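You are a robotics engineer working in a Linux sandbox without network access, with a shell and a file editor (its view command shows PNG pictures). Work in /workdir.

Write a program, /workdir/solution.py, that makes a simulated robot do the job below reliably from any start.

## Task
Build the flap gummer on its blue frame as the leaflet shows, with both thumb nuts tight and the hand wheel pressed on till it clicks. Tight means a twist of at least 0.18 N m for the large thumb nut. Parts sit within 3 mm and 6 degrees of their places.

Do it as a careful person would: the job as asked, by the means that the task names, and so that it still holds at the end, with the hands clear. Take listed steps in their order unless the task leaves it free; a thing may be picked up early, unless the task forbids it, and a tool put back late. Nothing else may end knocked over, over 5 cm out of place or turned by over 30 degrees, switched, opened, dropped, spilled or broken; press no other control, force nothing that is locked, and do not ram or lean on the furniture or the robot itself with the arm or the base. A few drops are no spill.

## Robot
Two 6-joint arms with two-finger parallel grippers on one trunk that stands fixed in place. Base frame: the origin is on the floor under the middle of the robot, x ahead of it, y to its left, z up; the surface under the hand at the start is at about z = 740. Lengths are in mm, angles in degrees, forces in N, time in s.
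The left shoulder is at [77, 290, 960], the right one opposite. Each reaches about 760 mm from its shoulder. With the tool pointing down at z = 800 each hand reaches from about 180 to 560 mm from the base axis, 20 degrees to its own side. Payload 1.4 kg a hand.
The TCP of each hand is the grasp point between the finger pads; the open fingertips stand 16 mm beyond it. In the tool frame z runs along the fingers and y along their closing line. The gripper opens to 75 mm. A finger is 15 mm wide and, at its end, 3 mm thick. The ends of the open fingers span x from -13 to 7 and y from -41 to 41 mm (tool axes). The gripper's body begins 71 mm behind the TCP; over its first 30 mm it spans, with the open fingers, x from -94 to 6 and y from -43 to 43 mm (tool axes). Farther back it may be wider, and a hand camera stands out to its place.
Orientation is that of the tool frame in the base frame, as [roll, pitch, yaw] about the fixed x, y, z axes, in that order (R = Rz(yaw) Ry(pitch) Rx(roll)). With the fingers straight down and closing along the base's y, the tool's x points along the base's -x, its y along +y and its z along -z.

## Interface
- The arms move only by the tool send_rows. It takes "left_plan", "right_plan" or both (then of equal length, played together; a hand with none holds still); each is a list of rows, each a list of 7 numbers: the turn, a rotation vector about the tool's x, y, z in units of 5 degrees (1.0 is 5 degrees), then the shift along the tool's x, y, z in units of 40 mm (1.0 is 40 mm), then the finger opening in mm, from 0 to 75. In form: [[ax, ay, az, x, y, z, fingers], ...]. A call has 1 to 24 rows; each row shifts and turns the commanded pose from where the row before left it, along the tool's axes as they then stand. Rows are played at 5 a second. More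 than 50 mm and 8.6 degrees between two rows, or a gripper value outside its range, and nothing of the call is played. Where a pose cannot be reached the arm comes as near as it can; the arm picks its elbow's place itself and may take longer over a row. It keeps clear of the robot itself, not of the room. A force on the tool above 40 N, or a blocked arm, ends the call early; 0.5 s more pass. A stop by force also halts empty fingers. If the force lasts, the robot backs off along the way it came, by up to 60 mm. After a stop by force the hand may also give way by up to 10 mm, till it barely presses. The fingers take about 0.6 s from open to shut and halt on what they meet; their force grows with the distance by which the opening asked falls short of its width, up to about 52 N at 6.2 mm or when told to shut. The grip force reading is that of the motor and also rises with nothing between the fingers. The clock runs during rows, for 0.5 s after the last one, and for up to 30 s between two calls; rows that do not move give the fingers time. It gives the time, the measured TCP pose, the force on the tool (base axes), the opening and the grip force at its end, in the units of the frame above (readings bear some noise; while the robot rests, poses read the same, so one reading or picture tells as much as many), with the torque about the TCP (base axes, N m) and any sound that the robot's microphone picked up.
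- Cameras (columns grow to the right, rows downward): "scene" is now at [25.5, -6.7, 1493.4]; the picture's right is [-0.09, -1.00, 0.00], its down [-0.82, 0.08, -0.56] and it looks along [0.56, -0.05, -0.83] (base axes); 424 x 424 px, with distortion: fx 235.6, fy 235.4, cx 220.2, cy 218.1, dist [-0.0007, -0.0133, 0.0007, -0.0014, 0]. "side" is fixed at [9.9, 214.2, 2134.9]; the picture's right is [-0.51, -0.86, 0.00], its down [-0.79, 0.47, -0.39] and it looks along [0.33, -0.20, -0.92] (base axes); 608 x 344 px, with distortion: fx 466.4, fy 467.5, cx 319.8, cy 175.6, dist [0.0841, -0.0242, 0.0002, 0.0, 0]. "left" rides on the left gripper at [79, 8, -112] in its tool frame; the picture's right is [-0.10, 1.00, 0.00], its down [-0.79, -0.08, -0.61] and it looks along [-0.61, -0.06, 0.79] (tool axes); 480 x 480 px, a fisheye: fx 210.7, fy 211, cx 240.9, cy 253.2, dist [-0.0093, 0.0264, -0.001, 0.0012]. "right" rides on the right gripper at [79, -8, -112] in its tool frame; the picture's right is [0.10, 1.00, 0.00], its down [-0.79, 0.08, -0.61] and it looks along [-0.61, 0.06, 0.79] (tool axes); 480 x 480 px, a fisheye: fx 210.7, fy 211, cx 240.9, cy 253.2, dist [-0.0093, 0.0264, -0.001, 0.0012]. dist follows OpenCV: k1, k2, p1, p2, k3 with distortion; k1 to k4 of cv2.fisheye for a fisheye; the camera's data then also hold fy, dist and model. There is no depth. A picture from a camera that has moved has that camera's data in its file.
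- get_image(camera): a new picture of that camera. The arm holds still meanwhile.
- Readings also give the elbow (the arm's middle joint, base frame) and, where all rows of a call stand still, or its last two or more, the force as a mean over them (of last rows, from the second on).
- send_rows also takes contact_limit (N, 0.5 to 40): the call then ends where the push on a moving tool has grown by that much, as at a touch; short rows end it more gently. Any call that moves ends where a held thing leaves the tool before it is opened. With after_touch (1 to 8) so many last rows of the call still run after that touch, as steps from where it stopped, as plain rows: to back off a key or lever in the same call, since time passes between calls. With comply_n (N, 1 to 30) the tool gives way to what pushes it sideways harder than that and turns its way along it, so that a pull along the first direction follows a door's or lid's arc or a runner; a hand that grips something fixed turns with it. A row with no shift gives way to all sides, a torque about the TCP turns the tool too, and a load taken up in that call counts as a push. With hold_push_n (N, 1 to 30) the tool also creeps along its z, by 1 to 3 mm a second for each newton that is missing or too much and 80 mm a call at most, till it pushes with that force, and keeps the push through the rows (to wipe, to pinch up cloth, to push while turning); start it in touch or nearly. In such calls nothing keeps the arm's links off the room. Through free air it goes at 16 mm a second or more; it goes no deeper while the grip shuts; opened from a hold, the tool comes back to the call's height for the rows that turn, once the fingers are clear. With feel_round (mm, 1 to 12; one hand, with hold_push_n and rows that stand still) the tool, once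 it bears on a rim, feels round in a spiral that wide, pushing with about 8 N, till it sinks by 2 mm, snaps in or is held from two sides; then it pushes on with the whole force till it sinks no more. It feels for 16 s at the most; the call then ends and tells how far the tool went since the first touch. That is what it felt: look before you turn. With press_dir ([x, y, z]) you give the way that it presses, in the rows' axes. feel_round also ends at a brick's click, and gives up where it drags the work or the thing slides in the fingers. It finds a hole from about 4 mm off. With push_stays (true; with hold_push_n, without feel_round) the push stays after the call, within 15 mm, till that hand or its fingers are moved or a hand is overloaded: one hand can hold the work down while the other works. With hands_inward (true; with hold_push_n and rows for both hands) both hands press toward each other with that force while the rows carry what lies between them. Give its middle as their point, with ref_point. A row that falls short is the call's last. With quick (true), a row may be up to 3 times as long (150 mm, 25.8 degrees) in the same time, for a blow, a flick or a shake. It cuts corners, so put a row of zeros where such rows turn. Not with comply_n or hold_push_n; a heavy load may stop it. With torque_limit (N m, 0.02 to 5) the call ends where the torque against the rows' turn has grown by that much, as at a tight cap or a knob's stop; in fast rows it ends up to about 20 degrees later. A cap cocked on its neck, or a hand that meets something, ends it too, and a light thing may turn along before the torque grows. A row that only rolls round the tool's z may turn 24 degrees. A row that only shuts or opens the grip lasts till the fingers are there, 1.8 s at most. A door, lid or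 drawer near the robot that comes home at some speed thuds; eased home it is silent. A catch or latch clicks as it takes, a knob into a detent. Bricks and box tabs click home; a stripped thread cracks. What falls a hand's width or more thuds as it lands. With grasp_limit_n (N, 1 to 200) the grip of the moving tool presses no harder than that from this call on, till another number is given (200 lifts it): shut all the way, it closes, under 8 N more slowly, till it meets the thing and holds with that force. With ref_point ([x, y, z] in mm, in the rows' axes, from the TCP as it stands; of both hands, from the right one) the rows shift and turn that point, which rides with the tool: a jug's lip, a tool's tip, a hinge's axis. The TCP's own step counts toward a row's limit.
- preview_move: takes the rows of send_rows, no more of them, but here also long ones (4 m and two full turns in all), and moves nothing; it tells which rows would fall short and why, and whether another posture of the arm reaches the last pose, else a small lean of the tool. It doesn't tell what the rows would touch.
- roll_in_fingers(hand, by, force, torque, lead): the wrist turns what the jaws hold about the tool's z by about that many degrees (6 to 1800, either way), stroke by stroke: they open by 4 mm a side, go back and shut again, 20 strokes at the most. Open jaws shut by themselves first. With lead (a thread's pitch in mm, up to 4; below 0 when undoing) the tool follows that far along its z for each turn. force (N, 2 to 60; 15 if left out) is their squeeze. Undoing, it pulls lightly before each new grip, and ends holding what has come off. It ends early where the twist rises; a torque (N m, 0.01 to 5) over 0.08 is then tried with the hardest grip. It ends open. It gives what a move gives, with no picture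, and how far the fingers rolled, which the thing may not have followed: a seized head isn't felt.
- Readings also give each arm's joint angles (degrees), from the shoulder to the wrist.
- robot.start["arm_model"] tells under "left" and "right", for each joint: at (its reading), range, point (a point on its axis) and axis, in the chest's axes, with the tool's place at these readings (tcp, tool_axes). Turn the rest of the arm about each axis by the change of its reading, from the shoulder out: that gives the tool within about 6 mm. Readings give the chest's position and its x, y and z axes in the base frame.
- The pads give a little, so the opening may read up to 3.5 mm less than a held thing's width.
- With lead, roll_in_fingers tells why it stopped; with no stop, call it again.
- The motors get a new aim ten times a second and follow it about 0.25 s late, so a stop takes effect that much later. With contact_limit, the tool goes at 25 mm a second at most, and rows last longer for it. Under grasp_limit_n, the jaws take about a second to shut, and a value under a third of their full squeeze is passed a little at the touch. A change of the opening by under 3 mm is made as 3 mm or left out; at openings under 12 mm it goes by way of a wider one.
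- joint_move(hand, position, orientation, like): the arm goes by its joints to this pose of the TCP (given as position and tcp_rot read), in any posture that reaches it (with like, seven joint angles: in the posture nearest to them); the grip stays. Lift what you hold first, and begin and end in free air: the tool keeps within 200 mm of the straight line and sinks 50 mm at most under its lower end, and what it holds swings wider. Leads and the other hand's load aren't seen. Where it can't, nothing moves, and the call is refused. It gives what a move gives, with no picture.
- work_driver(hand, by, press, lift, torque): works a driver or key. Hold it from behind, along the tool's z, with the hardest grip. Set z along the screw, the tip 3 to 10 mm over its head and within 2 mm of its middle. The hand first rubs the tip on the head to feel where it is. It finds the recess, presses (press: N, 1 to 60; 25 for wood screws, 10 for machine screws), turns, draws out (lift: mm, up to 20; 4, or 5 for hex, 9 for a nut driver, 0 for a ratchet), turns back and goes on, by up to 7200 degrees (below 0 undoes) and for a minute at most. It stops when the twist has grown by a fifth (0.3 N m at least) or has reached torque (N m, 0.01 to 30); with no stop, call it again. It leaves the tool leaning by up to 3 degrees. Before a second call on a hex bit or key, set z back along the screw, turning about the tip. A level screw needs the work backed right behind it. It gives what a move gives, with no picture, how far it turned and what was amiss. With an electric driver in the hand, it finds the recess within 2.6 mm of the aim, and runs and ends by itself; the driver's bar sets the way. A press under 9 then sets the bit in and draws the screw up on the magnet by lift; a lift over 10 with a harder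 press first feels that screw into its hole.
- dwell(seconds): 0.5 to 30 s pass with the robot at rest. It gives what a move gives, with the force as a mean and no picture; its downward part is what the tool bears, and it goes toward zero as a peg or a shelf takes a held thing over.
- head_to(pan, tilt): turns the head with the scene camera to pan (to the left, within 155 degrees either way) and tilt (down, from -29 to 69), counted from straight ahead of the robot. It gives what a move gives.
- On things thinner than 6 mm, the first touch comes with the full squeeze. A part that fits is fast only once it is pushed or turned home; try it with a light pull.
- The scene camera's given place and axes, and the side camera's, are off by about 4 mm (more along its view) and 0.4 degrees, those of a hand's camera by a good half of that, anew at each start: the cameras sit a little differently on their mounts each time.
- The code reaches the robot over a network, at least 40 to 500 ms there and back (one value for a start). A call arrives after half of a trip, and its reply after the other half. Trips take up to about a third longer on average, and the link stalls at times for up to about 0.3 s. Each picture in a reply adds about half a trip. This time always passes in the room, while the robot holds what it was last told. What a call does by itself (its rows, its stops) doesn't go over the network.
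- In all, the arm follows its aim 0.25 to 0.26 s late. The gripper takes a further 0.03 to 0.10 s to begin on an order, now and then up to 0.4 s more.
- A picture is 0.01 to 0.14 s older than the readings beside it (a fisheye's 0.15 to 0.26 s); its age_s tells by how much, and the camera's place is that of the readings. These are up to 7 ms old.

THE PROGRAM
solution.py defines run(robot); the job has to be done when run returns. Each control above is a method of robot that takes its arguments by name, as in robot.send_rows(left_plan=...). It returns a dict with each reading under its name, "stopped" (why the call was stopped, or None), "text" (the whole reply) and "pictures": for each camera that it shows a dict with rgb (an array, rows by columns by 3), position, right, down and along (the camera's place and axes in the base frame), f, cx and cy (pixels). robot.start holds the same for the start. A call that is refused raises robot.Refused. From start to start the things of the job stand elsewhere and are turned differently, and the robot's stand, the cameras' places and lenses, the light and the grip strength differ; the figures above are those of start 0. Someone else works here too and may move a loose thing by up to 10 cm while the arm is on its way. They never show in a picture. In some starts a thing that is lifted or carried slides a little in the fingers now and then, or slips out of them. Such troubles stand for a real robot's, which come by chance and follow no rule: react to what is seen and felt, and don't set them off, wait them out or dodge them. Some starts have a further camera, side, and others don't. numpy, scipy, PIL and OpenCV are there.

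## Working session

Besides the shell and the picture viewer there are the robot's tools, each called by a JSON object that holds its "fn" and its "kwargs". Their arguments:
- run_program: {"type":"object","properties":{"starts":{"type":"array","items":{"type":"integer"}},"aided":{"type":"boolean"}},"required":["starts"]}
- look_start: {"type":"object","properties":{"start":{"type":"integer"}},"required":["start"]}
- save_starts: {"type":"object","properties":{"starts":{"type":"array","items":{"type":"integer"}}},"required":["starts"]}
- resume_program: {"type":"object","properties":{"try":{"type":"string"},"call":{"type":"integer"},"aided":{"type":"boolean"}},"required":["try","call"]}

Start 0 reads:
time: 0.0
left_position: [303.0, 141.4, 971.0]
left_tcp_rot: [-179.8, 0.6, 179.2]
left_force: [-0.3, 0.3, -0.1]
left_wrist_torque: [0.02, -0.03, 0.01]
left_width: 75.0
left_grip_force: 0.1
left_joint angles: [29.1, 11.8, 0.0, 93.5, 74.1, 90.1, 28.3]
left_elbow: [123.8, 264.1, 1218.1]
right_position: [252.2, -473.1, 969.3]
right_tcp_rot: [-179.7, -1.3, 179.3]
right_force: [0.3, -0.3, -0.5]
right_wrist_torque: [0.02, 0.04, 0.0]
right_width: 75.0
right_grip_force: 0.1
right_joint angles: [-35.8, 5.5, 0.0, 101.6, 73.9, 91.0, -35.1]
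right_elbow: [97.1, -326.3, 1222.8]
chest position: [0.1, 0.0, 960.2]
chest axes: [[1.0, 0.0004, 0.0], [-0.0004, 1.0, 0.0], [0.0, 0.0, 1.0]]
head pan, tilt: [-5.3, 55.9]
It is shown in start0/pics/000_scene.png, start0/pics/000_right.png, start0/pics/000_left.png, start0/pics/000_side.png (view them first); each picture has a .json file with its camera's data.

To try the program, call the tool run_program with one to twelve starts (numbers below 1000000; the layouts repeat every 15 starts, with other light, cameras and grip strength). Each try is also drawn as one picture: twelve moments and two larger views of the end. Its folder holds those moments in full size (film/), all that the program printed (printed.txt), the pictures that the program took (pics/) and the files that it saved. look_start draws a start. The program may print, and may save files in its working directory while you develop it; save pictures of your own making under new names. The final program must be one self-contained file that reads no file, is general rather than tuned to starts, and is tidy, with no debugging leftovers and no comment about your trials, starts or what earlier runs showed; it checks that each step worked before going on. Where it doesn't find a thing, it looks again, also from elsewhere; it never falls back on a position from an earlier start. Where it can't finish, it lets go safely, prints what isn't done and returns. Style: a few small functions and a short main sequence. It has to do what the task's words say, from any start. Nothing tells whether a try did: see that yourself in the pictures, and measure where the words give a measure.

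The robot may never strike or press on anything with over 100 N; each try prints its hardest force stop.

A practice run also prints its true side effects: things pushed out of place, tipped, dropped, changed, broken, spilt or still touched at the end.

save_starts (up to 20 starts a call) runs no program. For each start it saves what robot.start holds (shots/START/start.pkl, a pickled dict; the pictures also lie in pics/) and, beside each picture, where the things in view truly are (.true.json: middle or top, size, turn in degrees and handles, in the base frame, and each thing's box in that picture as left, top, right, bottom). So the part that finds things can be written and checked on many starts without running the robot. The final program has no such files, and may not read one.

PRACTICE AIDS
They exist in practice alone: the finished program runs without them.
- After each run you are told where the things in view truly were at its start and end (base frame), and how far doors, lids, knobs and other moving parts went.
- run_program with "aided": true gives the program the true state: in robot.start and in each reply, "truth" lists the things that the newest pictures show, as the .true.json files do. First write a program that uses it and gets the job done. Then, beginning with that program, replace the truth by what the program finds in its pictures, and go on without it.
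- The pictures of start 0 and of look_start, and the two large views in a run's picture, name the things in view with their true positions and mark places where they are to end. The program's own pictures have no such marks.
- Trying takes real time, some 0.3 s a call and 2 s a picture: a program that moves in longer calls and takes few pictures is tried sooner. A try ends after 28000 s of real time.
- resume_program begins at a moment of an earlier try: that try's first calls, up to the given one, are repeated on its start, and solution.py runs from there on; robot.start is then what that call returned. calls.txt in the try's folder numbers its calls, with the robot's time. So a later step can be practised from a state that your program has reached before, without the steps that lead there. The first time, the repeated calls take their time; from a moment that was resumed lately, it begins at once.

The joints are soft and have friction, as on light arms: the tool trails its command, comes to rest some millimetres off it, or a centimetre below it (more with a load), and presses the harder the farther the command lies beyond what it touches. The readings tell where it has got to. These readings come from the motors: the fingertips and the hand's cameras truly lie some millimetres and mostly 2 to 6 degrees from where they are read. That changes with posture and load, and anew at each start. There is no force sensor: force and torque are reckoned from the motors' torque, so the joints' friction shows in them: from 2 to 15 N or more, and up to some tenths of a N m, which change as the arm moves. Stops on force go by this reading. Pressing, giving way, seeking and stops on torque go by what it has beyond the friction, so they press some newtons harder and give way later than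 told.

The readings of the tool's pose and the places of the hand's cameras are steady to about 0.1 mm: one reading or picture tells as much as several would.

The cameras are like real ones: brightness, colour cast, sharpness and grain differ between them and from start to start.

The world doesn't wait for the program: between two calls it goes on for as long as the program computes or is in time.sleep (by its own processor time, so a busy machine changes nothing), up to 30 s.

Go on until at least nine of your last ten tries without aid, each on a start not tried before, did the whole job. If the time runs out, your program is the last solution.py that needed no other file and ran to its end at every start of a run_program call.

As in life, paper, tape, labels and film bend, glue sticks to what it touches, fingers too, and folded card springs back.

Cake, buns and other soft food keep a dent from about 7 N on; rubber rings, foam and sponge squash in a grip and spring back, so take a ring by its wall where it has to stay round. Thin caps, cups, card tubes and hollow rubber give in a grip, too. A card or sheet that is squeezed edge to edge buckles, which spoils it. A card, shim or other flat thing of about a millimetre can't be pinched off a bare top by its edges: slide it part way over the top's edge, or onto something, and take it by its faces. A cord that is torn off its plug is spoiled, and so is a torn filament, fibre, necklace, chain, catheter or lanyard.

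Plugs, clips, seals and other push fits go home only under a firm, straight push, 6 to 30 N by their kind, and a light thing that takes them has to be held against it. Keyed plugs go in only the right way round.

```bash
cd /workdir; ls -laR . | head -50; nproc; free -g; python3 -c "import cv2, scipy, numpy; print(cv2.__version__, scipy.__version__, numpy.__version__)"; python3 --version; pip list 2>/dev/null
```

```text
.:
total 16
drwxr-xr-x  4 agent agent 4096 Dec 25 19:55 .
drwxr-xr-x 22 root  root  4096 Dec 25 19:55 ..
drwxr-xr-x  2 agent agent 4096 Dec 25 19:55 pics
drwxr-xr-x  3 agent agent 4096 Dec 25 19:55 start0

./pics:
total 8
drwxr-xr-x 2 agent agent 4096 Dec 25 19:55 .
drwxr-xr-x 4 agent agent 4096 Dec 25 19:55 ..

./start0:
total 12
drwxr-xr-x 3 agent agent 4096 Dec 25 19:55 .
drwxr-xr-x 4 agent agent 4096 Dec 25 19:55 ..
drwxr-xr-x 2 agent agent 4096 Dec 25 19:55 pics

./start0/pics:
total 1232
drwxr-xr-x 2 agent agent   4096 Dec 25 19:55 .
drwxr-xr-x 3 agent agent   4096 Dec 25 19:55 ..
-rw-r--r-- 1 agent agent    273 Jan  1  1970 000_left.json
-rw-r--r-- 1 agent agent 313865 Jan  1  1970 000_left.png
-rw-r--r-- 1 agent agent    274 Jan  1  1970 000_right.json
-rw-r--r-- 1 agent agent 302083 Jan  1  1970 000_right.png
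-rw-r--r-- 1 agent agent    274 Jan  1  1970 000_scene.json
-rw-r--r-- 1 agent agent 285991 Jan  1  1970 000_scene.png
-rw-r--r-- 1 agent agent    270 Jan  1  1970 000_side.json
-rw-r--r-- 1 agent agent 328286 Jan  1  1970 000_side.png
2
               total        used        free      shared  buff/cache   available
Mem:               3           0           3           0           0           3
Swap:              0           0           0
4.12.0 1.16.1 2.3.5
Python 3.13.15
```

View /workdir/start0/pics/000_scene.png

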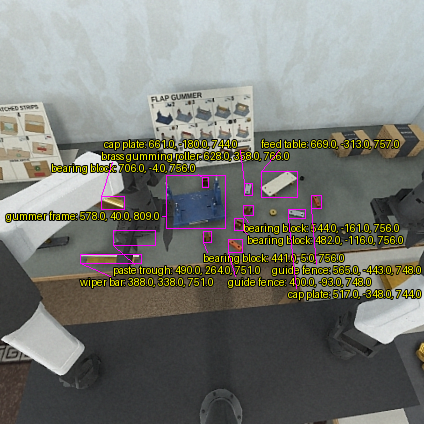

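View /workdir/start0/pics/000_right.png

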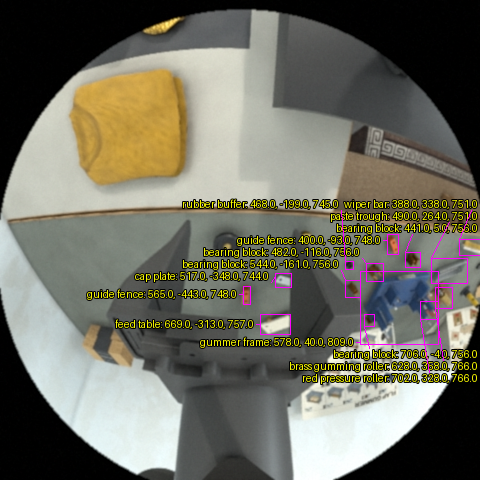

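View /workdir/start0/pics/000_left.png

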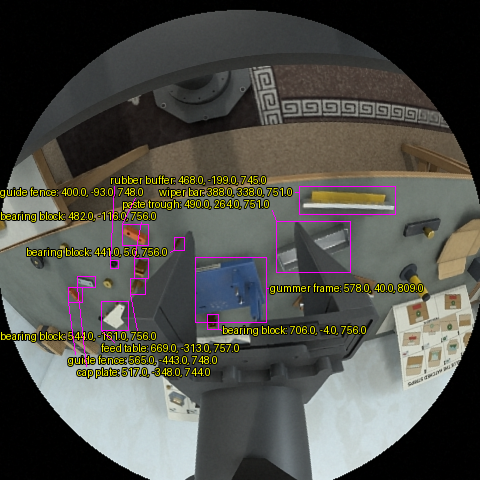

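View /workdir/start0/pics/000_side.png

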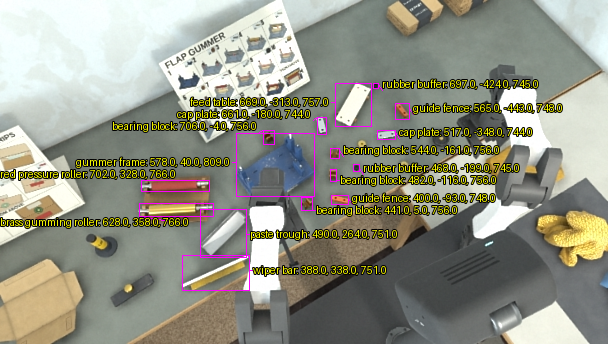

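{"fn": "save_starts", "kwargs": {"starts": [0,1,2,3,4,5,6,7,8,9,10,11,12,13,14]}}

```text
shots/0: start.pkl, pics/000_scene.true.json, pics/000_right.true.json, pics/000_left.true.json, pics/000_side.true.json
shots/1: start.pkl, pics/000_scene.true.json, pics/000_right.true.json, pics/000_left.true.json, pics/000_side.true.json
shots/2: start.pkl, pics/000_scene.true.json, pics/000_right.true.json, pics/000_left.true.json, pics/000_side.true.json
shots/3: start.pkl, pics/000_scene.true.json, pics/000_right.true.json, pics/000_left.true.json, pics/000_side.true.json
shots/4: start.pkl, pics/000_scene.true.json, pics/000_right.true.json, pics/000_left.true.json, pics/000_side.true.json
shots/5: start.pkl, pics/000_scene.true.json, pics/000_right.true.json, pics/000_left.true.json, pics/000_side.true.json
shots/6: start.pkl, pics/000_scene.true.json, pics/000_right.true.json, pics/000_left.true.json, pics/000_side.true.json
shots/7: start.pkl, pics/000_scene.true.json, pics/000_right.true.json, pics/000_left.true.json, pics/000_side.true.json
shots/8: start.pkl, pics/000_scene.true.json, pics/000_right.true.json, pics/000_left.true.json, pics/000_side.true.json
shots/9: start.pkl, pics/000_scene.true.json, pics/000_right.true.json, pics/000_left.true.json, pics/000_side.true.json
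shots/10: start.pkl, pics/000_scene.true.json, pics/000_right.true.json, pics/000_left.true.json, pics/000_side.true.json
shots/11: start.pkl, pics/000_scene.true.json, pics/000_right.true.json, pics/000_left.true.json, pics/000_side.true.json
shots/12: start.pkl, pics/000_scene.true.json, pics/000_right.true.json, pics/000_left.true.json, pics/000_side.true.json
shots/13: start.pkl, pics/000_scene.true.json, pics/000_right.true.json, pics/000_left.true.json, pics/000_side.true.json
shots/14: start.pkl, pics/000_scene.true.json, pics/000_right.true.json, pics/000_left.true.json, pics/000_side.true.json
```

```bash
cd /workdir; cat start0/pics/*.json; ls -R shots | head -60
```

```text
{"position": [222.4, 150.2, 1081.2], "right": [0.1116, 0.9938, -0.0042], "down": [0.7793, -0.0848, 0.6208], "along": [0.6166, -0.0725, -0.784], "f": 210.7, "cx": 240.9, "cy": 253.2, "fy": 211.0, "dist": [-0.0093, 0.0264, -0.001, 0.0012], "model": "fisheye", "age_s": 0.165}{"position": [175.2, -479.8, 1082.8], "right": [-0.0843, 0.9965, -0.0052], "down": [0.8015, 0.0709, 0.5937], "along": [0.5919, 0.0459, -0.8047], "f": 210.7, "cx": 240.9, "cy": 253.2, "fy": 211.0, "dist": [-0.0093, 0.0264, -0.001, 0.0012], "model": "fisheye", "age_s": 0.193}{"position": [25.5, -6.7, 1493.4], "right": [-0.0928, -0.9957, 0.0], "down": [-0.8248, 0.0769, -0.5601], "along": [0.5577, -0.052, -0.8284], "f": 235.6, "cx": 220.2, "cy": 218.1, "fy": 235.4, "dist": [-0.0007, -0.0133, 0.0007, -0.0014, 0], "model": "radial", "age_s": 0.045}{"position": [9.9, 214.2, 2134.9], "right": [-0.5108, -0.8597, 0.0], "down": [-0.7928, 0.4711, -0.3866], "along": [0.3323, -0.1975, -0.9222], "f": 466.4, "cx": 319.8, "cy": 175.6, "fy": 467.5, "dist": [0.0841, -0.0242, 0.0002, 0.0, 0], "model": "radial", "age_s": 0.023}shots:
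0
1
10
11
12
13
14
2
3
4
5
6
7
8
9

shots/0:
pics
start.pkl

shots/0/pics:
000_left.json
000_left.png
000_left.true.json
000_right.json
000_right.png
000_right.true.json
000_scene.json
000_scene.png
000_scene.true.json
000_side.json
000_side.png
000_side.true.json

shots/1:
pics
start.pkl

shots/1/pics:
000_left.json
000_left.png
000_left.true.json
000_right.json
000_right.png
000_right.true.json
000_scene.json
000_scene.png
000_scene.true.json
000_side.json
000_side.png
000_side.true.json

shots/10:
pics
start.pkl

shots/10/pics:
000_left.json
000_left.png
```

```bash
cd /workdir; cat shots/0/pics/000_side.true.json; echo; python3 -c "
import pickle
s=pickle.load(open('shots/0/start.pkl','rb'))
for k,v in s.items():
    if k=='pictures':
        for c,p in v.items(): print(c,{a:(b if a!='rgb' else b.shape) for a,b in p.items()})
    else: print(k,':',v)
"; ls shots/*/pics/*side.png
```

```text
{"time_s": 0.0, "things": [{"name": "gummer frame", "centre": [578.0, 40.0, 809.0], "size": [210.0, 141.0, 139.0], "yaw": -84.0, "tilt": 0, "foot_top_z": [740.0, 879.0], "box": [236, 133, 314, 196]}, {"name": "bearing block", "centre": [441.0, 5.0, 756.0], "size": [21.0, 27.0, 32.0], "yaw": 10.0, "tilt": 0, "foot_top_z": [740.0, 772.0], "box": [301, 197, 312, 210]}, {"name": "bearing block", "centre": [706.0, -4.0, 756.0], "size": [21.0, 27.0, 32.0], "yaw": -88.0, "tilt": 0, "foot_top_z": [740.0, 772.0], "box": [263, 130, 274, 144]}, {"name": "bearing block", "centre": [544.0, -161.0, 756.0], "size": [21.0, 27.0, 32.0], "yaw": 144.0, "tilt": 0, "foot_top_z": [740.0, 772.0], "box": [330, 148, 339, 158]}, {"name": "bearing block", "centre": [482.0, -116.0, 756.0], "size": [21.0, 27.0, 32.0], "yaw": -122.0, "tilt": 0, "foot_top_z": [740.0, 772.0], "box": [330, 169, 336, 181]}, {"name":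 "brass gumming roller", "centre": [628.0, 358.0, 766.0], "size": [34.0, 34.0, 222.0], "yaw": 152.0, "tilt": 90, "foot_top_z": [747.0, 785.0], "box": [139, 203, 213, 216]}, {"name": "red pressure roller", "centre": [702.0, 328.0, 766.0], "size": [28.0, 28.0, 206.0], "yaw": 152.0, "tilt": 90, "foot_top_z": [750.0, 782.0], "box": [141, 180, 209, 191]}, {"name": "paste trough", "centre": [490.0, 264.0, 751.0], "size": [152.0, 50.0, 23.0], "yaw": 107.0, "tilt": 0, "foot_top_z": [740.0, 763.0], "box": [200, 209, 246, 257]}, {"name": "wiper bar", "centre": [388.0, 338.0, 751.0], "size": [200.0, 24.0, 22.0], "yaw": -96.0, "tilt": 0, "foot_top_z": [740.0, 762.0], "box": [182, 255, 249, 290]}, {"name": "feed table", "centre": [669.0, -313.0, 757.0], "size": [160.0, 56.0, 6.0], "yaw": -58.0, "tilt": 0, "foot_top_z": [754.0, 760.0], "box": [335, 83, 371, 126]}, {"name": "guide fence", "centre": [400.0, -93.0, 748.0], "size": [14.0, 52.0, 16.0], "yaw": 135.0, "tilt": 0, "foot_top_z": [740.0, 756.0], "box": [331, 195, 348, 204]}, {"name": "cap plate", "centre": [661.0, -180.0, 744.0], "size": [22.0, 58.0, 9.0], "yaw": 72.0, "tilt": 0, "foot_top_z": [740.0, 749.0], "box": [317, 117, 326, 134]}, {"name": "rubber buffer", "centre": [468.0, -199.0, 745.0], "size": [18.0, 18.0, 10.0], "yaw": -131.0, "tilt": 0, "foot_top_z": [740.0, 750.0], "box": [353, 164, 359, 171]}, {"name": "guide fence", "centre": [565.0, -443.0, 748.0], "size": [14.0, 52.0, 16.0], "yaw": -89.0, "tilt": 0, "foot_top_z": [740.0, 756.0], "box": [395, 103, 409, 119]}, {"name": "cap plate", "centre": [517.0, -348.0, 744.0], "size": [22.0, 58.0, 9.0], "yaw": -21.0, "tilt": 0, "foot_top_z": [740.0, 749.0], "box": [377, 130, 395, 139]}, {"name": "rubber buffer", "centre": [697.0, -424.0, 745.0], "size": [18.0, 18.0, 10.0],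 "yaw": 19.0, "tilt": 0, "foot_top_z": [740.0, 750.0], "box": [373, 83, 378, 88]}]}
stopped : None
text : time: 0.0
left_position: [303.0, 141.4, 971.0]
left_tcp_rot: [-179.8, 0.6, 179.2]
left_force: [-0.3, 0.3, -0.1]
left_wrist_torque: [0.02, -0.03, 0.01]
left_width: 75.0
left_grip_force: 0.1
left_joint angles: [29.1, 11.8, 0.0, 93.5, 74.1, 90.1, 28.3]
left_elbow: [123.8, 264.1, 1218.1]
right_position: [252.2, -473.1, 969.3]
right_tcp_rot: [-179.7, -1.3, 179.3]
right_force: [0.3, -0.3, -0.5]
right_wrist_torque: [0.02, 0.04, 0.0]
right_width: 75.0
right_grip_force: 0.1
right_joint angles: [-35.8, 5.5, 0.0, 101.6, 73.9, 91.0, -35.1]
right_elbow: [97.1, -326.3, 1222.8]
chest position: [0.1, 0.0, 960.2]
chest axes: [[1.0, 0.0004, 0.0], [-0.0004, 1.0, 0.0], [0.0, 0.0, 1.0]]
head pan, tilt: [-5.3, 55.9]
time : 0.0
left_position : [303.0, 141.4, 971.0]
left_tcp_rot : [-179.8, 0.6, 179.2]
left_force : [-0.3, 0.3, -0.1]
left_wrist_torque : [0.02, -0.03, 0.01]
left_width : 75.0
left_grip_force : 0.1
left_joint angles : [29.1, 11.8, 0.0, 93.5, 74.1, 90.1, 28.3]
left_elbow : [123.8, 264.1, 1218.1]
right_position : [252.2, -473.1, 969.3]
right_tcp_rot : [-179.7, -1.3, 179.3]
right_force : [0.3, -0.3, -0.5]
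right_wrist_torque : [0.02, 0.04, 0.0]
right_width : 75.0
right_grip_force : 0.1
right_joint angles : [-35.8, 5.5, 0.0, 101.6, 73.9, 91.0, -35.1]
right_elbow : [97.1, -326.3, 1222.8]
chest position : [0.1, 0.0, 960.2]
chest axes : [[1.0, 0.0004, 0.0], [-0.0004, 1.0, 0.0], [0.0, 0.0, 1.0]]
head pan, tilt : [-5.3, 55.9]
scene {'position': array([  25.5,   -6.7, 1493.4]), 'right': array([-0.0928, -0.9957,  0.    ]), 'down': array([-0.8248,  0.0769, -0.5601]), 'along': array([ 0.5577, -0.052 , -0.8284]), 'f': 235.6, 'cx': 220.2, 'cy': 218.1, 'fy': 235.4, 'dist': array([-0.0007, -0.0133,  0.0007, -0.0014,  0.    ]), 'model': 'radial', 'age_s': 0.045, 'rgb': (424, 424, 3)}
right {'position': array([ 175.2, -479.8, 1082.8]), 'right': array([-0.0843,  0.9965, -0.0052]), 'down': array([0.8015, 0.0709, 0.5937]), 'along': array([ 0.5919,  0.0459, -0.8047]), 'f': 210.7, 'cx': 240.9, 'cy': 253.2, 'fy': 211.0, 'dist': array([-0.0093,  0.0264, -0.001 ,  0.0012]), 'model': 'fisheye', 'age_s': 0.193, 'rgb': (480, 480, 3)}
left {'position': array([ 222.4,  150.2, 1081.2]), 'right': array([ 0.1116,  0.9938, -0.0042]), 'down': array([ 0.7793, -0.0848,  0.6208]), 'along': array([ 0.6166, -0.0725, -0.784 ]), 'f': 210.7, 'cx': 240.9, 'cy': 253.2, 'fy': 211.0, 'dist': array([-0.0093,  0.0264, -0.001 ,  0.0012]), 'model': 'fisheye', 'age_s': 0.165, 'rgb': (480, 480, 3)}
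side {'position': array([   9.9,  214.2, 2134.9]), 'right': array([-0.5108, -0.8597,  0.    ]), 'down': array([-0.7928,  0.4711, -0.3866]), 'along': array([ 0.3323, -0.1975, -0.9222]), 'f': 466.4, 'cx': 319.8, 'cy': 175.6, 'fy': 467.5, 'dist': array([ 0.0841, -0.0242,  0.0002,  0.    ,  0.    ]), 'model': 'radial', 'age_s': 0.023, 'rgb': (344, 608, 3)}
arm_model : {'left': {'at': [29.09, 11.78, 0.0, 93.51, 74.15, 90.11, 28.31], 'range': [[-148.0, 173.0], [-88.0, 118.0], [0.0, 0.0], [2.0, 175.0], [-88.0, 88.0], [2.0, 178.0], [-118.0, 118.0]], 'point': [[60.0, 300.0, -40.9], [77.5, 290.3, 0.0], [77.5, 290.3, 0.0], [124.6, 264.0, 258.4], [344.9, 141.4, 251.7], [380.1, 121.9, 178.1], [345.9, 141.0, 142.4]], 'axis': [[0.0, 0.0, -1.0], [0.4862, 0.8738, 0.0], [0.0, 0.0, 0.0], [0.4862, 0.8738, 0.0], [0.4862, 0.8738, 0.0], [0.8738, -0.4862, 0.0099], [-0.0096, 0.0031, 1.0]], 'slides': [False, False, False, False, False, False, False], 'tcp': [303.1, 141.2, 11.0], 'tool_axes': [[-0.9999, 0.0136, -0.0096], [0.0137, 0.9999, -0.003], [0.0096, -0.0031, -1.0]]}, 'right': {'at': [-35.79, 5.46, 0.0, 101.58, 73.89, 91.02, -35.06], 'range': [[-148.0, 173.0], [-88.0, 118.0], [0.0, 0.0], [2.0, 175.0], [-88.0, 88.0], [2.0, 178.0], [-118.0, 118.0]], 'point': [[60.0, -300.0, -40.9], [76.2, -311.7, 0.0], [76.2, -311.7, 0.0], [96.6, -326.4, 262.8], [300.9, -473.7, 248.4], [331.9, -496.1, 173.7], [299.1, -473.1, 139.1]], 'axis': [[0.0, 0.0, 1.0], [0.5849, 0.8111, 0.0], [0.0, 0.0, 0.0], [0.5849, 0.8111, 0.0], [0.5849, 0.8111, 0.0], [-0.811, 0.5848, 0.0163], [-0.0236, -0.0049, -0.9997]], 'slides': [False, False, False, False, False, False, False], 'tcp': [252.0, -473.2, 9.2], 'tool_axes': [[-0.9996, 0.0127, 0.0235], [0.0126, 0.9999, -0.0052], [-0.0236, -0.0049, -0.9997]]}}
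shots/0/pics/000_side.png
shots/1/pics/000_side.png
shots/10/pics/000_side.png
shots/11/pics/000_side.png
shots/12/pics/000_side.png
shots/13/pics/000_side.png
shots/14/pics/000_side.png
shots/2/pics/000_side.png
shots/3/pics/000_side.png
shots/4/pics/000_side.png
shots/5/pics/000_side.png
shots/6/pics/000_side.png
shots/7/pics/000_side.png
shots/8/pics/000_side.png
shots/9/pics/000_side.png
```

```bash
cd /workdir; mkdir -p v; python3 -c "
from PIL import Image
im=Image.open('shots/0/pics/000_side.png'); im.crop((100,0,450,320)).resize((1400,1280),Image.LANCZOS).save('v/a.png')
im=Image.open('shots/0/pics/000_scene.png'); im.crop((60,70,360,290)).resize((1500,1100),Image.LANCZOS).save('v/b.png')
"; python3 - <<'E'
import json,glob
for s in range(15):
    th={}
    for f in glob.glob(f'/workdir/shots/{s}/pics/*.true.json'):
        for t in json.load(open(f))['things']:
            th[(t['name'],tuple(t['centre']))]=t
    print('start',s,len(th))
    if s<3:
        for k,t in sorted(th.items()):
            print('  ',{a:b for a,b in t.items() if a!='box'})
E
```

```text
start 0 16
   {'name': 'bearing block', 'centre': [441.0, 5.0, 756.0], 'size': [21.0, 27.0, 32.0], 'yaw': 10.0, 'tilt': 0, 'foot_top_z': [740.0, 772.0]}
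   {'name': 'bearing block', 'centre': [482.0, -116.0, 756.0], 'size': [21.0, 27.0, 32.0], 'yaw': -122.0, 'tilt': 0, 'foot_top_z': [740.0, 772.0]}
   {'name': 'bearing block', 'centre': [544.0, -161.0, 756.0], 'size': [21.0, 27.0, 32.0], 'yaw': 144.0, 'tilt': 0, 'foot_top_z': [740.0, 772.0]}
   {'name': 'bearing block', 'centre': [706.0, -4.0, 756.0], 'size': [21.0, 27.0, 32.0], 'yaw': -88.0, 'tilt': 0, 'foot_top_z': [740.0, 772.0]}
   {'name': 'brass gumming roller', 'centre': [628.0, 358.0, 766.0], 'size': [34.0, 34.0, 222.0], 'yaw': 152.0, 'tilt': 90, 'foot_top_z': [747.0, 785.0]}
   {'name': 'cap plate', 'centre': [517.0, -348.0, 744.0], 'size': [22.0, 58.0, 9.0], 'yaw': -21.0, 'tilt': 0, 'foot_top_z': [740.0, 749.0]}
   {'name': 'cap plate', 'centre': [661.0, -180.0, 744.0], 'size': [22.0, 58.0, 9.0], 'yaw': 72.0, 'tilt': 0, 'foot_top_z': [740.0, 749.0]}
   {'name': 'feed table', 'centre': [669.0, -313.0, 757.0], 'size': [160.0, 56.0, 6.0], 'yaw': -58.0, 'tilt': 0, 'foot_top_z': [754.0, 760.0]}
   {'name': 'guide fence', 'centre': [400.0, -93.0, 748.0], 'size': [14.0, 52.0, 16.0], 'yaw': 135.0, 'tilt': 0, 'foot_top_z': [740.0, 756.0]}
   {'name': 'guide fence', 'centre': [565.0, -443.0, 748.0], 'size': [14.0, 52.0, 16.0], 'yaw': -89.0, 'tilt': 0, 'foot_top_z': [740.0, 756.0]}
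   {'name': 'gummer frame', 'centre': [578.0, 40.0, 809.0], 'size': [210.0, 141.0, 139.0], 'yaw': -84.0, 'tilt': 0, 'foot_top_z': [740.0, 879.0]}
   {'name': 'paste trough', 'centre': [490.0, 264.0, 751.0], 'size': [152.0, 50.0, 23.0], 'yaw': 107.0, 'tilt': 0, 'foot_top_z': [740.0, 763.0]}
   {'name': 'red pressure roller', 'centre': [702.0, 328.0, 766.0], 'size': [28.0, 28.0, 206.0], 'yaw': 152.0, 'tilt': 90, 'foot_top_z': [750.0, 782.0]}
   {'name': 'rubber buffer', 'centre': [468.0, -199.0, 745.0], 'size': [18.0, 18.0, 10.0], 'yaw': -131.0, 'tilt': 0, 'foot_top_z': [740.0, 750.0]}
   {'name': 'rubber buffer', 'centre': [697.0, -424.0, 745.0], 'size': [18.0, 18.0, 10.0], 'yaw': 19.0, 'tilt': 0, 'foot_top_z': [740.0, 750.0]}
   {'name': 'wiper bar', 'centre': [388.0, 338.0, 751.0], 'size': [200.0, 24.0, 22.0], 'yaw': -96.0, 'tilt': 0, 'foot_top_z': [740.0, 762.0]}
start 1 16
   {'name': 'bearing block', 'centre': [456.0, -95.0, 756.0], 'size': [21.0, 27.0, 32.0], 'yaw': -155.0, 'tilt': 0, 'foot_top_z': [740.0, 772.0]}
   {'name': 'bearing block', 'centre': [502.0, -399.0, 756.0], 'size': [21.0, 27.0, 32.0], 'yaw': 99.0, 'tilt': 0, 'foot_top_z': [740.0, 772.0]}
   {'name': 'bearing block', 'centre': [512.0, -218.0, 756.0], 'size': [21.0, 27.0, 32.0], 'yaw': 75.0, 'tilt': 0, 'foot_top_z': [740.0, 772.0]}
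   {'name': 'bearing block', 'centre': [607.0, -198.0, 756.0], 'size': [21.0, 27.0, 32.0], 'yaw': 172.0, 'tilt': 0, 'foot_top_z': [740.0, 772.0]}
   {'name': 'brass gumming roller', 'centre': [555.0, 269.0, 766.0], 'size': [34.0, 34.0, 222.0], 'yaw': -178.0, 'tilt': 90, 'foot_top_z': [747.0, 785.0]}
   {'name': 'cap plate', 'centre': [314.0, -234.0, 744.0], 'size': [22.0, 58.0, 9.0], 'yaw': -2.0, 'tilt': 0, 'foot_top_z': [740.0, 749.0]}
   {'name': 'cap plate', 'centre': [445.0, -268.0, 744.0], 'size': [22.0, 58.0, 9.0], 'yaw': -58.0, 'tilt': 0, 'foot_top_z': [740.0, 749.0]}
   {'name': 'feed table', 'centre': [578.0, -327.0, 757.0], 'size': [160.0, 56.0, 6.0], 'yaw': -88.0, 'tilt': 0, 'foot_top_z': [754.0, 760.0]}
   {'name': 'guide fence', 'centre': [353.0, -47.0, 748.0], 'size': [14.0, 52.0, 16.0], 'yaw': 137.0, 'tilt': 0, 'foot_top_z': [740.0, 756.0]}
   {'name': 'guide fence', 'centre': [377.0, -492.0, 748.0], 'size': [14.0, 52.0, 16.0], 'yaw': -130.0, 'tilt': 0, 'foot_top_z': [740.0, 756.0]}
   {'name': 'gummer frame', 'centre': [585.0, -46.0, 809.0], 'size': [210.0, 141.0, 139.0], 'yaw': 86.0, 'tilt': 0, 'foot_top_z': [740.0, 879.0]}
   {'name': 'paste trough', 'centre': [412.0, 175.0, 751.0], 'size': [152.0, 50.0, 23.0], 'yaw': -90.0, 'tilt': 0, 'foot_top_z': [740.0, 763.0]}
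   {'name': 'red pressure roller', 'centre': [634.0, 280.0, 766.0], 'size': [28.0, 28.0, 206.0], 'yaw': -178.0, 'tilt': 90, 'foot_top_z': [750.0, 782.0]}
   {'name': 'rubber buffer', 'centre': [334.0, -333.0, 745.0], 'size': [18.0, 18.0, 10.0], 'yaw': 148.0, 'tilt': 0, 'foot_top_z': [740.0, 750.0]}
   {'name': 'rubber buffer', 'centre': [470.0, 59.0, 745.0], 'size': [18.0, 18.0, 10.0], 'yaw': 125.0, 'tilt': 0, 'foot_top_z': [740.0, 750.0]}
   {'name': 'wiper bar', 'centre': [348.0, 170.0, 751.0], 'size': [200.0, 24.0, 22.0], 'yaw': -88.0, 'tilt': 0, 'foot_top_z': [740.0, 762.0]}
start 2 16
   {'name': 'bearing block', 'centre': [318.0, -433.0, 756.0], 'size': [21.0, 27.0, 32.0], 'yaw': 26.0, 'tilt': 0, 'foot_top_z': [740.0, 772.0]}
   {'name': 'bearing block', 'centre': [326.0, -319.0, 756.0], 'size': [21.0, 27.0, 32.0], 'yaw': 99.0, 'tilt': 0, 'foot_top_z': [740.0, 772.0]}
   {'name': 'bearing block', 'centre': [376.0, -70.0, 756.0], 'size': [21.0, 27.0, 32.0], 'yaw': -61.0, 'tilt': 0, 'foot_top_z': [740.0, 772.0]}
   {'name': 'bearing block', 'centre': [467.0, -463.0, 756.0], 'size': [21.0, 27.0, 32.0], 'yaw': 25.0, 'tilt': 0, 'foot_top_z': [740.0, 772.0]}
   {'name': 'brass gumming roller', 'centre': [506.0, 45.0, 766.0], 'size': [34.0, 34.0, 222.0], 'yaw': -178.0, 'tilt': 90, 'foot_top_z': [747.0, 785.0]}
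   {'name': 'cap plate', 'centre': [372.0, -560.0, 744.0], 'size': [22.0, 58.0, 9.0], 'yaw': 108.0, 'tilt': 0, 'foot_top_z': [740.0, 749.0]}
   {'name': 'cap plate', 'centre': [732.0, -533.0, 744.0], 'size': [22.0, 58.0, 9.0], 'yaw': 85.0, 'tilt': 0, 'foot_top_z': [740.0, 749.0]}
   {'name': 'feed table', 'centre': [562.0, -493.0, 757.0], 'size': [160.0, 56.0, 6.0], 'yaw': -92.0, 'tilt': 0, 'foot_top_z': [754.0, 760.0]}
   {'name': 'guide fence', 'centre': [469.0, -532.0, 748.0], 'size': [14.0, 52.0, 16.0], 'yaw': -115.0, 'tilt': 0, 'foot_top_z': [740.0, 756.0]}
   {'name': 'guide fence', 'centre': [585.0, -361.0, 748.0], 'size': [14.0, 52.0, 16.0], 'yaw': -102.0, 'tilt': 0, 'foot_top_z': [740.0, 756.0]}
   {'name': 'gummer frame', 'centre': [538.0, -224.0, 809.0], 'size': [210.0, 141.0, 139.0], 'yaw': 160.0, 'tilt': 0, 'foot_top_z': [740.0, 879.0]}
   {'name': 'paste trough', 'centre': [389.0, 50.0, 751.0], 'size': [152.0, 50.0, 23.0], 'yaw': 89.0, 'tilt': 0, 'foot_top_z': [740.0, 763.0]}
   {'name': 'red pressure roller', 'centre': [586.0, 55.0, 766.0], 'size': [28.0, 28.0, 206.0], 'yaw': -178.0, 'tilt': 90, 'foot_top_z': [750.0, 782.0]}
   {'name': 'rubber buffer', 'centre': [273.0, -28.0, 745.0], 'size': [18.0, 18.0, 10.0], 'yaw': 28.0, 'tilt': 0, 'foot_top_z': [740.0, 750.0]}
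   {'name': 'rubber buffer', 'centre': [435.0, -80.0, 745.0], 'size': [18.0, 18.0, 10.0], 'yaw': -126.0, 'tilt': 0, 'foot_top_z': [740.0, 750.0]}
   {'name': 'wiper bar', 'centre': [310.0, 136.0, 751.0], 'size': [200.0, 24.0, 22.0], 'yaw': 75.0, 'tilt': 0, 'foot_top_z': [740.0, 762.0]}
start 3 16
start 4 16
start 5 16
start 6 16
start 7 16
start 8 16
start 9 16
start 10 16
start 11 16
start 12 16
start 13 16
start 14 16
```

View /workdir/v/a.png

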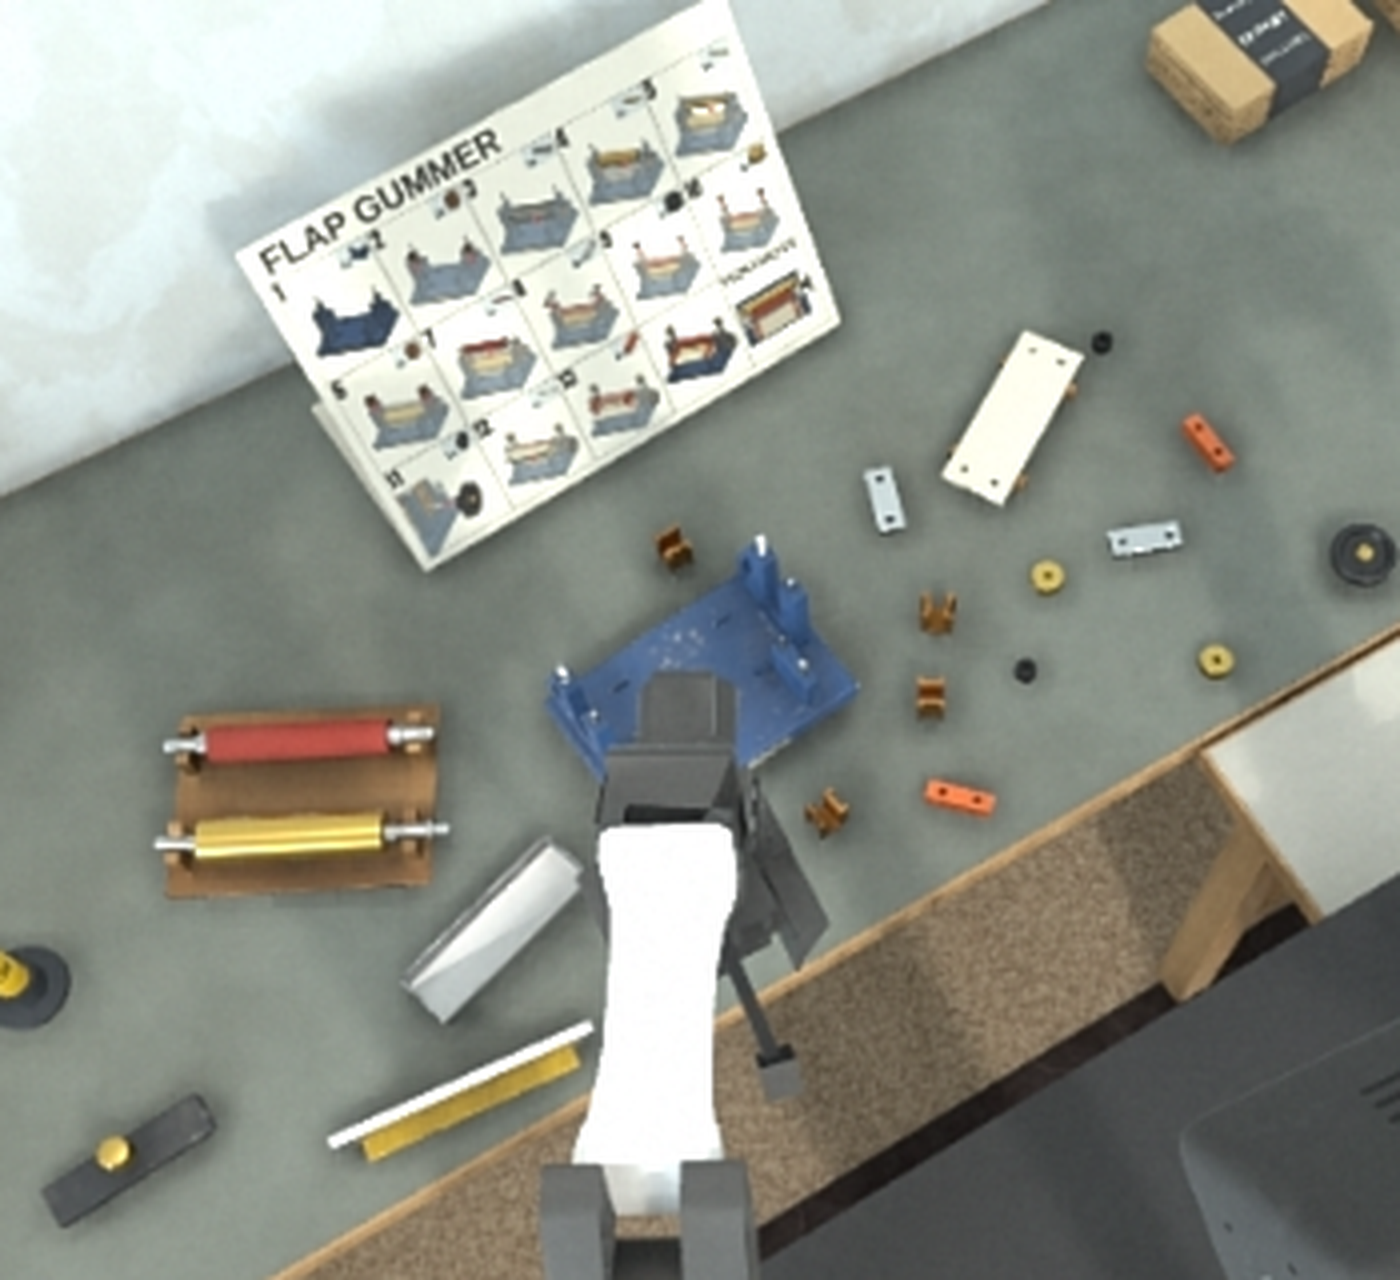

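View /workdir/v/b.png

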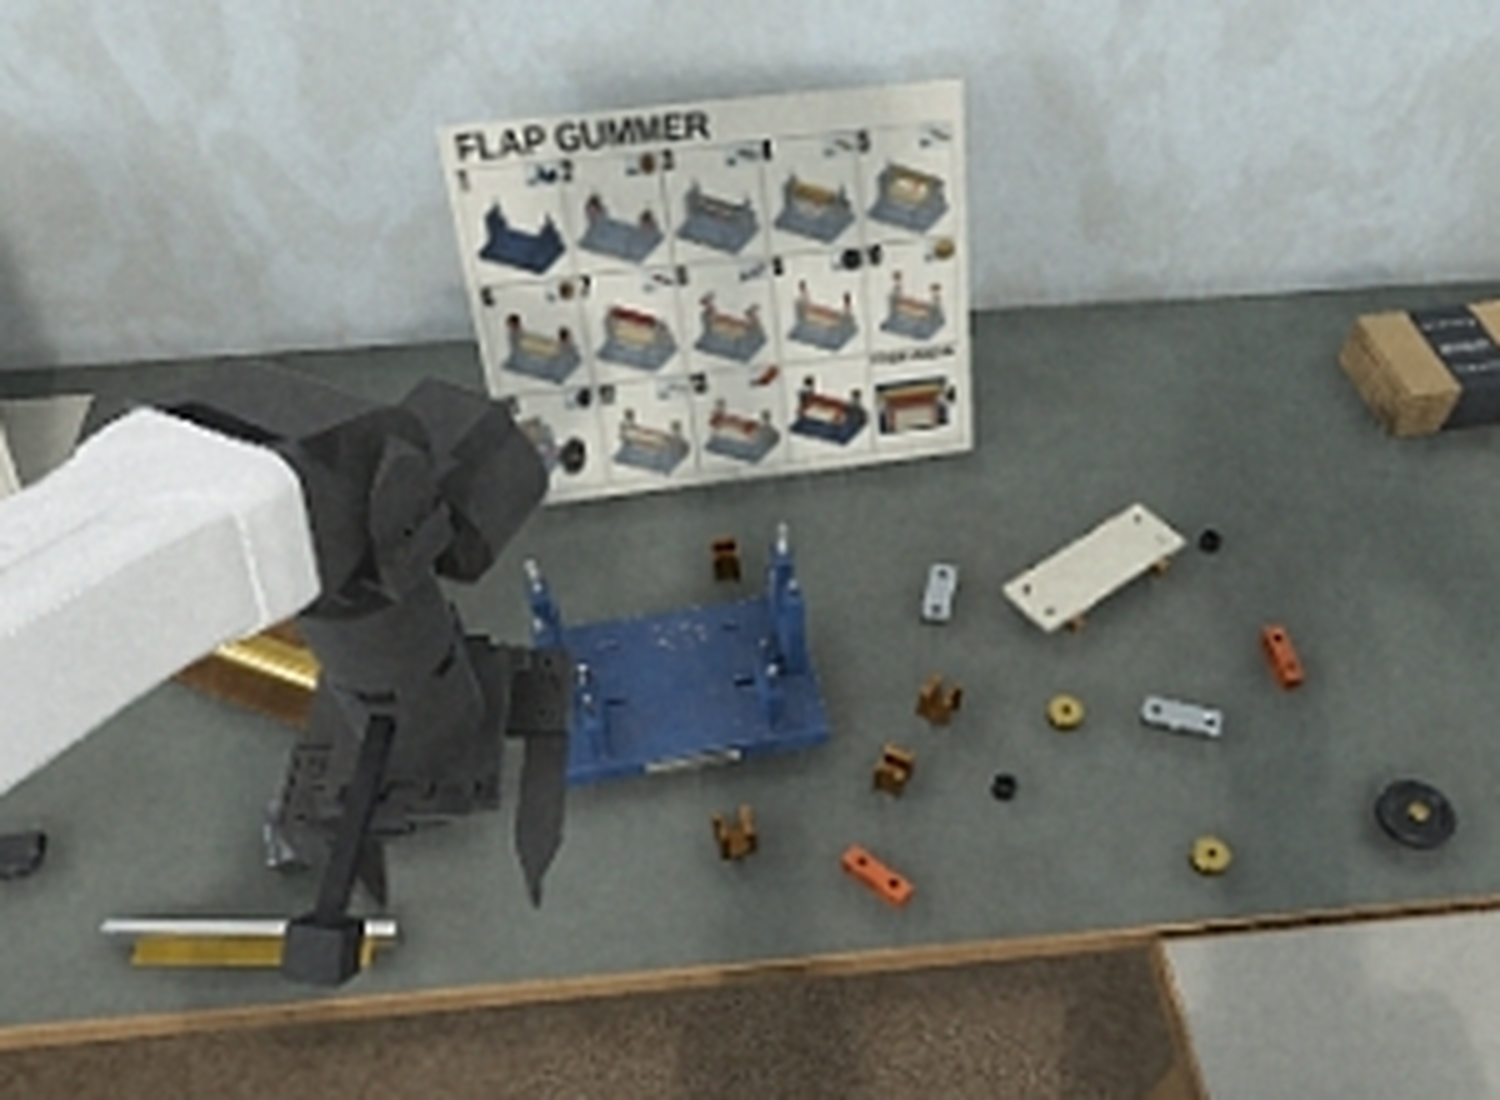

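```bash
cd /workdir; python3 -c "
from PIL import Image, ImageDraw
for part,(a,b) in enumerate([(0,6),(6,12),(12,15)]):
    W=Image.new('RGB',(608*2,344*3))
    for i,s in enumerate(range(a,b)):
        im=Image.open(f'shots/{s}/pics/000_side.png').convert('RGB'); ImageDraw.Draw(im).text((5,5),str(s),fill='red')
        W.paste(im,((i%2)*608,(i//2)*344))
    W=W.resize((1824,1548),Image.LANCZOS);W.save(f'v/sides{part}.png')
"; python3 - <<'E'
import json,glob,pickle
for s in range(15):
    th={}
    for f in glob.glob(f'/workdir/shots/{s}/pics/*.true.json'):
        for t in json.load(open(f))['things']:
            th[(t['name'],tuple(t['centre']))]=t
    st=pickle.load(open(f'/workdir/shots/{s}/start.pkl','rb'))
    fr=[t for t in th.values() if t['name']=='gummer frame'][0]
    print('start',s,fr['centre'],fr['yaw'],fr['size'],st['left_position'],st['right_position'],st['chest position'],st['head pan, tilt'], {c:(p['rgb'].shape,p['f']) for c,p in st['pictures'].items()})
E
```

```text
start 0 [578.0, 40.0, 809.0] -84.0 [210.0, 141.0, 139.0] [303.0, 141.4, 971.0] [252.2, -473.1, 969.3] [0.1, 0.0, 960.2] [-5.3, 55.9] {'scene': ((424, 424, 3), 235.6), 'right': ((480, 480, 3), 210.7), 'left': ((480, 480, 3), 210.7), 'side': ((344, 608, 3), 466.4)}
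start 1 [585.0, -46.0, 809.0] 86.0 [210.0, 141.0, 139.0] [274.7, -1.5, 975.9] [336.0, -292.8, 972.3] [0.1, -0.1, 959.9] [-7.1, 56.0] {'scene': ((424, 424, 3), 212.0), 'right': ((480, 480, 3), 210.7), 'left': ((480, 480, 3), 210.7), 'side': ((344, 608, 3), 453.2)}
start 2 [538.0, -224.0, 809.0] 160.0 [210.0, 141.0, 139.0] [266.7, -41.8, 977.0] [340.7, -353.1, 972.5] [-0.1, -0.2, 960.0] [-22.4, 61.0] {'scene': ((424, 424, 3), 230.2), 'right': ((480, 480, 3), 210.7), 'left': ((480, 480, 3), 210.7), 'side': ((344, 608, 3), 357.6)}
start 3 [546.0, -4.0, 809.0] 13.0 [210.0, 141.0, 139.0] [279.8, 429.5, 970.7] [335.6, -208.7, 972.5] [0.0, -0.0, 959.9] [-2.1, 62.7] {'scene': ((424, 424, 3), 212.9), 'right': ((480, 480, 3), 210.7), 'left': ((480, 480, 3), 210.7), 'side': ((344, 608, 3), 466.4)}
start 4 [538.0, -131.0, 809.0] -70.0 [210.0, 141.0, 139.0] [262.4, 69.6, 1019.6] [232.8, -493.4, 1004.5] [0.3, -0.1, 960.0] [-13.7, 59.0] {'scene': ((424, 424, 3), 228.8), 'right': ((480, 480, 3), 210.7), 'left': ((480, 480, 3), 210.7), 'side': ((344, 608, 3), 423.6)}
start 5 [567.0, -58.0, 809.0] -176.0 [210.0, 141.0, 139.0] [288.3, 415.9, 971.1] [324.6, -225.1, 972.8] [-0.0, 0.1, 960.0] [-4.0, 50.4] {'scene': ((424, 424, 3), 206.9), 'right': ((480, 480, 3), 210.7), 'left': ((480, 480, 3), 210.7), 'side': ((344, 608, 3), 466.4)}
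start 6 [548.0, -88.0, 809.0] -89.0 [210.0, 141.0, 139.0] [282.9, 426.9, 968.6] [283.5, -175.0, 1014.4] [-0.2, 0.1, 959.9] [-9.3, 48.4] {'scene': ((424, 424, 3), 209.2), 'right': ((480, 480, 3), 210.7), 'left': ((480, 480, 3), 210.7), 'side': ((344, 608, 3), 454.3)}
start 7 [603.0, -186.0, 809.0] -6.0 [210.0, 141.0, 139.0] [314.6, 346.3, 974.8] [155.4, -536.6, 970.3] [-0.0, -0.1, 959.9] [-18.0, 67.0] {'scene': ((424, 424, 3), 215.1), 'right': ((480, 480, 3), 210.7), 'left': ((480, 480, 3), 210.7), 'side': ((344, 608, 3), 372.5)}
start 8 [459.0, -14.0, 809.0] -86.0 [210.0, 141.0, 139.0] [322.8, 93.1, 972.1] [302.5, -140.4, 971.4] [-0.0, -0.1, 960.0] [-4.1, 62.5] {'scene': ((424, 424, 3), 217.6), 'right': ((480, 480, 3), 210.7), 'left': ((480, 480, 3), 210.7), 'side': ((344, 608, 3), 416.6)}
start 9 [423.0, 399.0, 809.0] -45.0 [210.0, 141.0, 139.0] [232.2, 322.5, 970.6] [273.0, 8.0, 973.1] [0.1, 0.1, 960.0] [42.2, 55.7] {'scene': ((424, 424, 3), 213.7), 'right': ((480, 480, 3), 210.7), 'left': ((480, 480, 3), 210.7), 'side': ((344, 608, 3), 445.0)}
start 10 [553.0, 26.0, 809.0] 83.0 [210.0, 141.0, 139.0] [301.0, 139.7, 1022.0] [260.8, -462.9, 970.6] [-0.0, 0.2, 960.1] [-5.9, 55.0] {'scene': ((424, 424, 3), 201.9), 'right': ((480, 480, 3), 210.7), 'left': ((480, 480, 3), 210.7), 'side': ((344, 608, 3), 365.5)}
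start 11 [544.0, -111.0, 809.0] 2.0 [210.0, 141.0, 139.0] [273.2, 34.8, 974.5] [221.5, -501.2, 970.9] [0.0, -0.0, 959.9] [-15.1, 53.2] {'scene': ((424, 424, 3), 203.1), 'right': ((480, 480, 3), 210.7), 'left': ((480, 480, 3), 210.7), 'side': ((344, 608, 3), 439.2)}
start 12 [592.0, -6.0, 809.0] 109.0 [210.0, 141.0, 139.0] [271.1, 447.3, 971.4] [338.0, -205.4, 972.0] [-0.0, 0.0, 960.1] [4.1, 52.3] {'scene': ((424, 424, 3), 203.2), 'right': ((480, 480, 3), 210.7), 'left': ((480, 480, 3), 210.7), 'side': ((344, 608, 3), 466.4)}
start 13 [547.0, -9.0, 809.0] 31.0 [210.0, 141.0, 139.0] [317.8, 109.0, 973.1] [259.2, -463.0, 1008.0] [-0.0, -0.1, 960.0] [2.5, 54.2] {'scene': ((424, 424, 3), 215.2), 'right': ((480, 480, 3), 210.7), 'left': ((480, 480, 3), 210.7), 'side': ((344, 608, 3), 407.1)}
start 14 [494.0, -136.0, 809.0] -82.0 [210.0, 141.0, 139.0] [272.3, -24.4, 976.0] [246.3, -368.1, 972.2] [0.0, 0.2, 960.1] [-16.4, 60.3] {'scene': ((424, 424, 3), 207.0), 'right': ((480, 480, 3), 210.7), 'left': ((480, 480, 3), 210.7), 'side': ((344, 608, 3), 335.2)}
```

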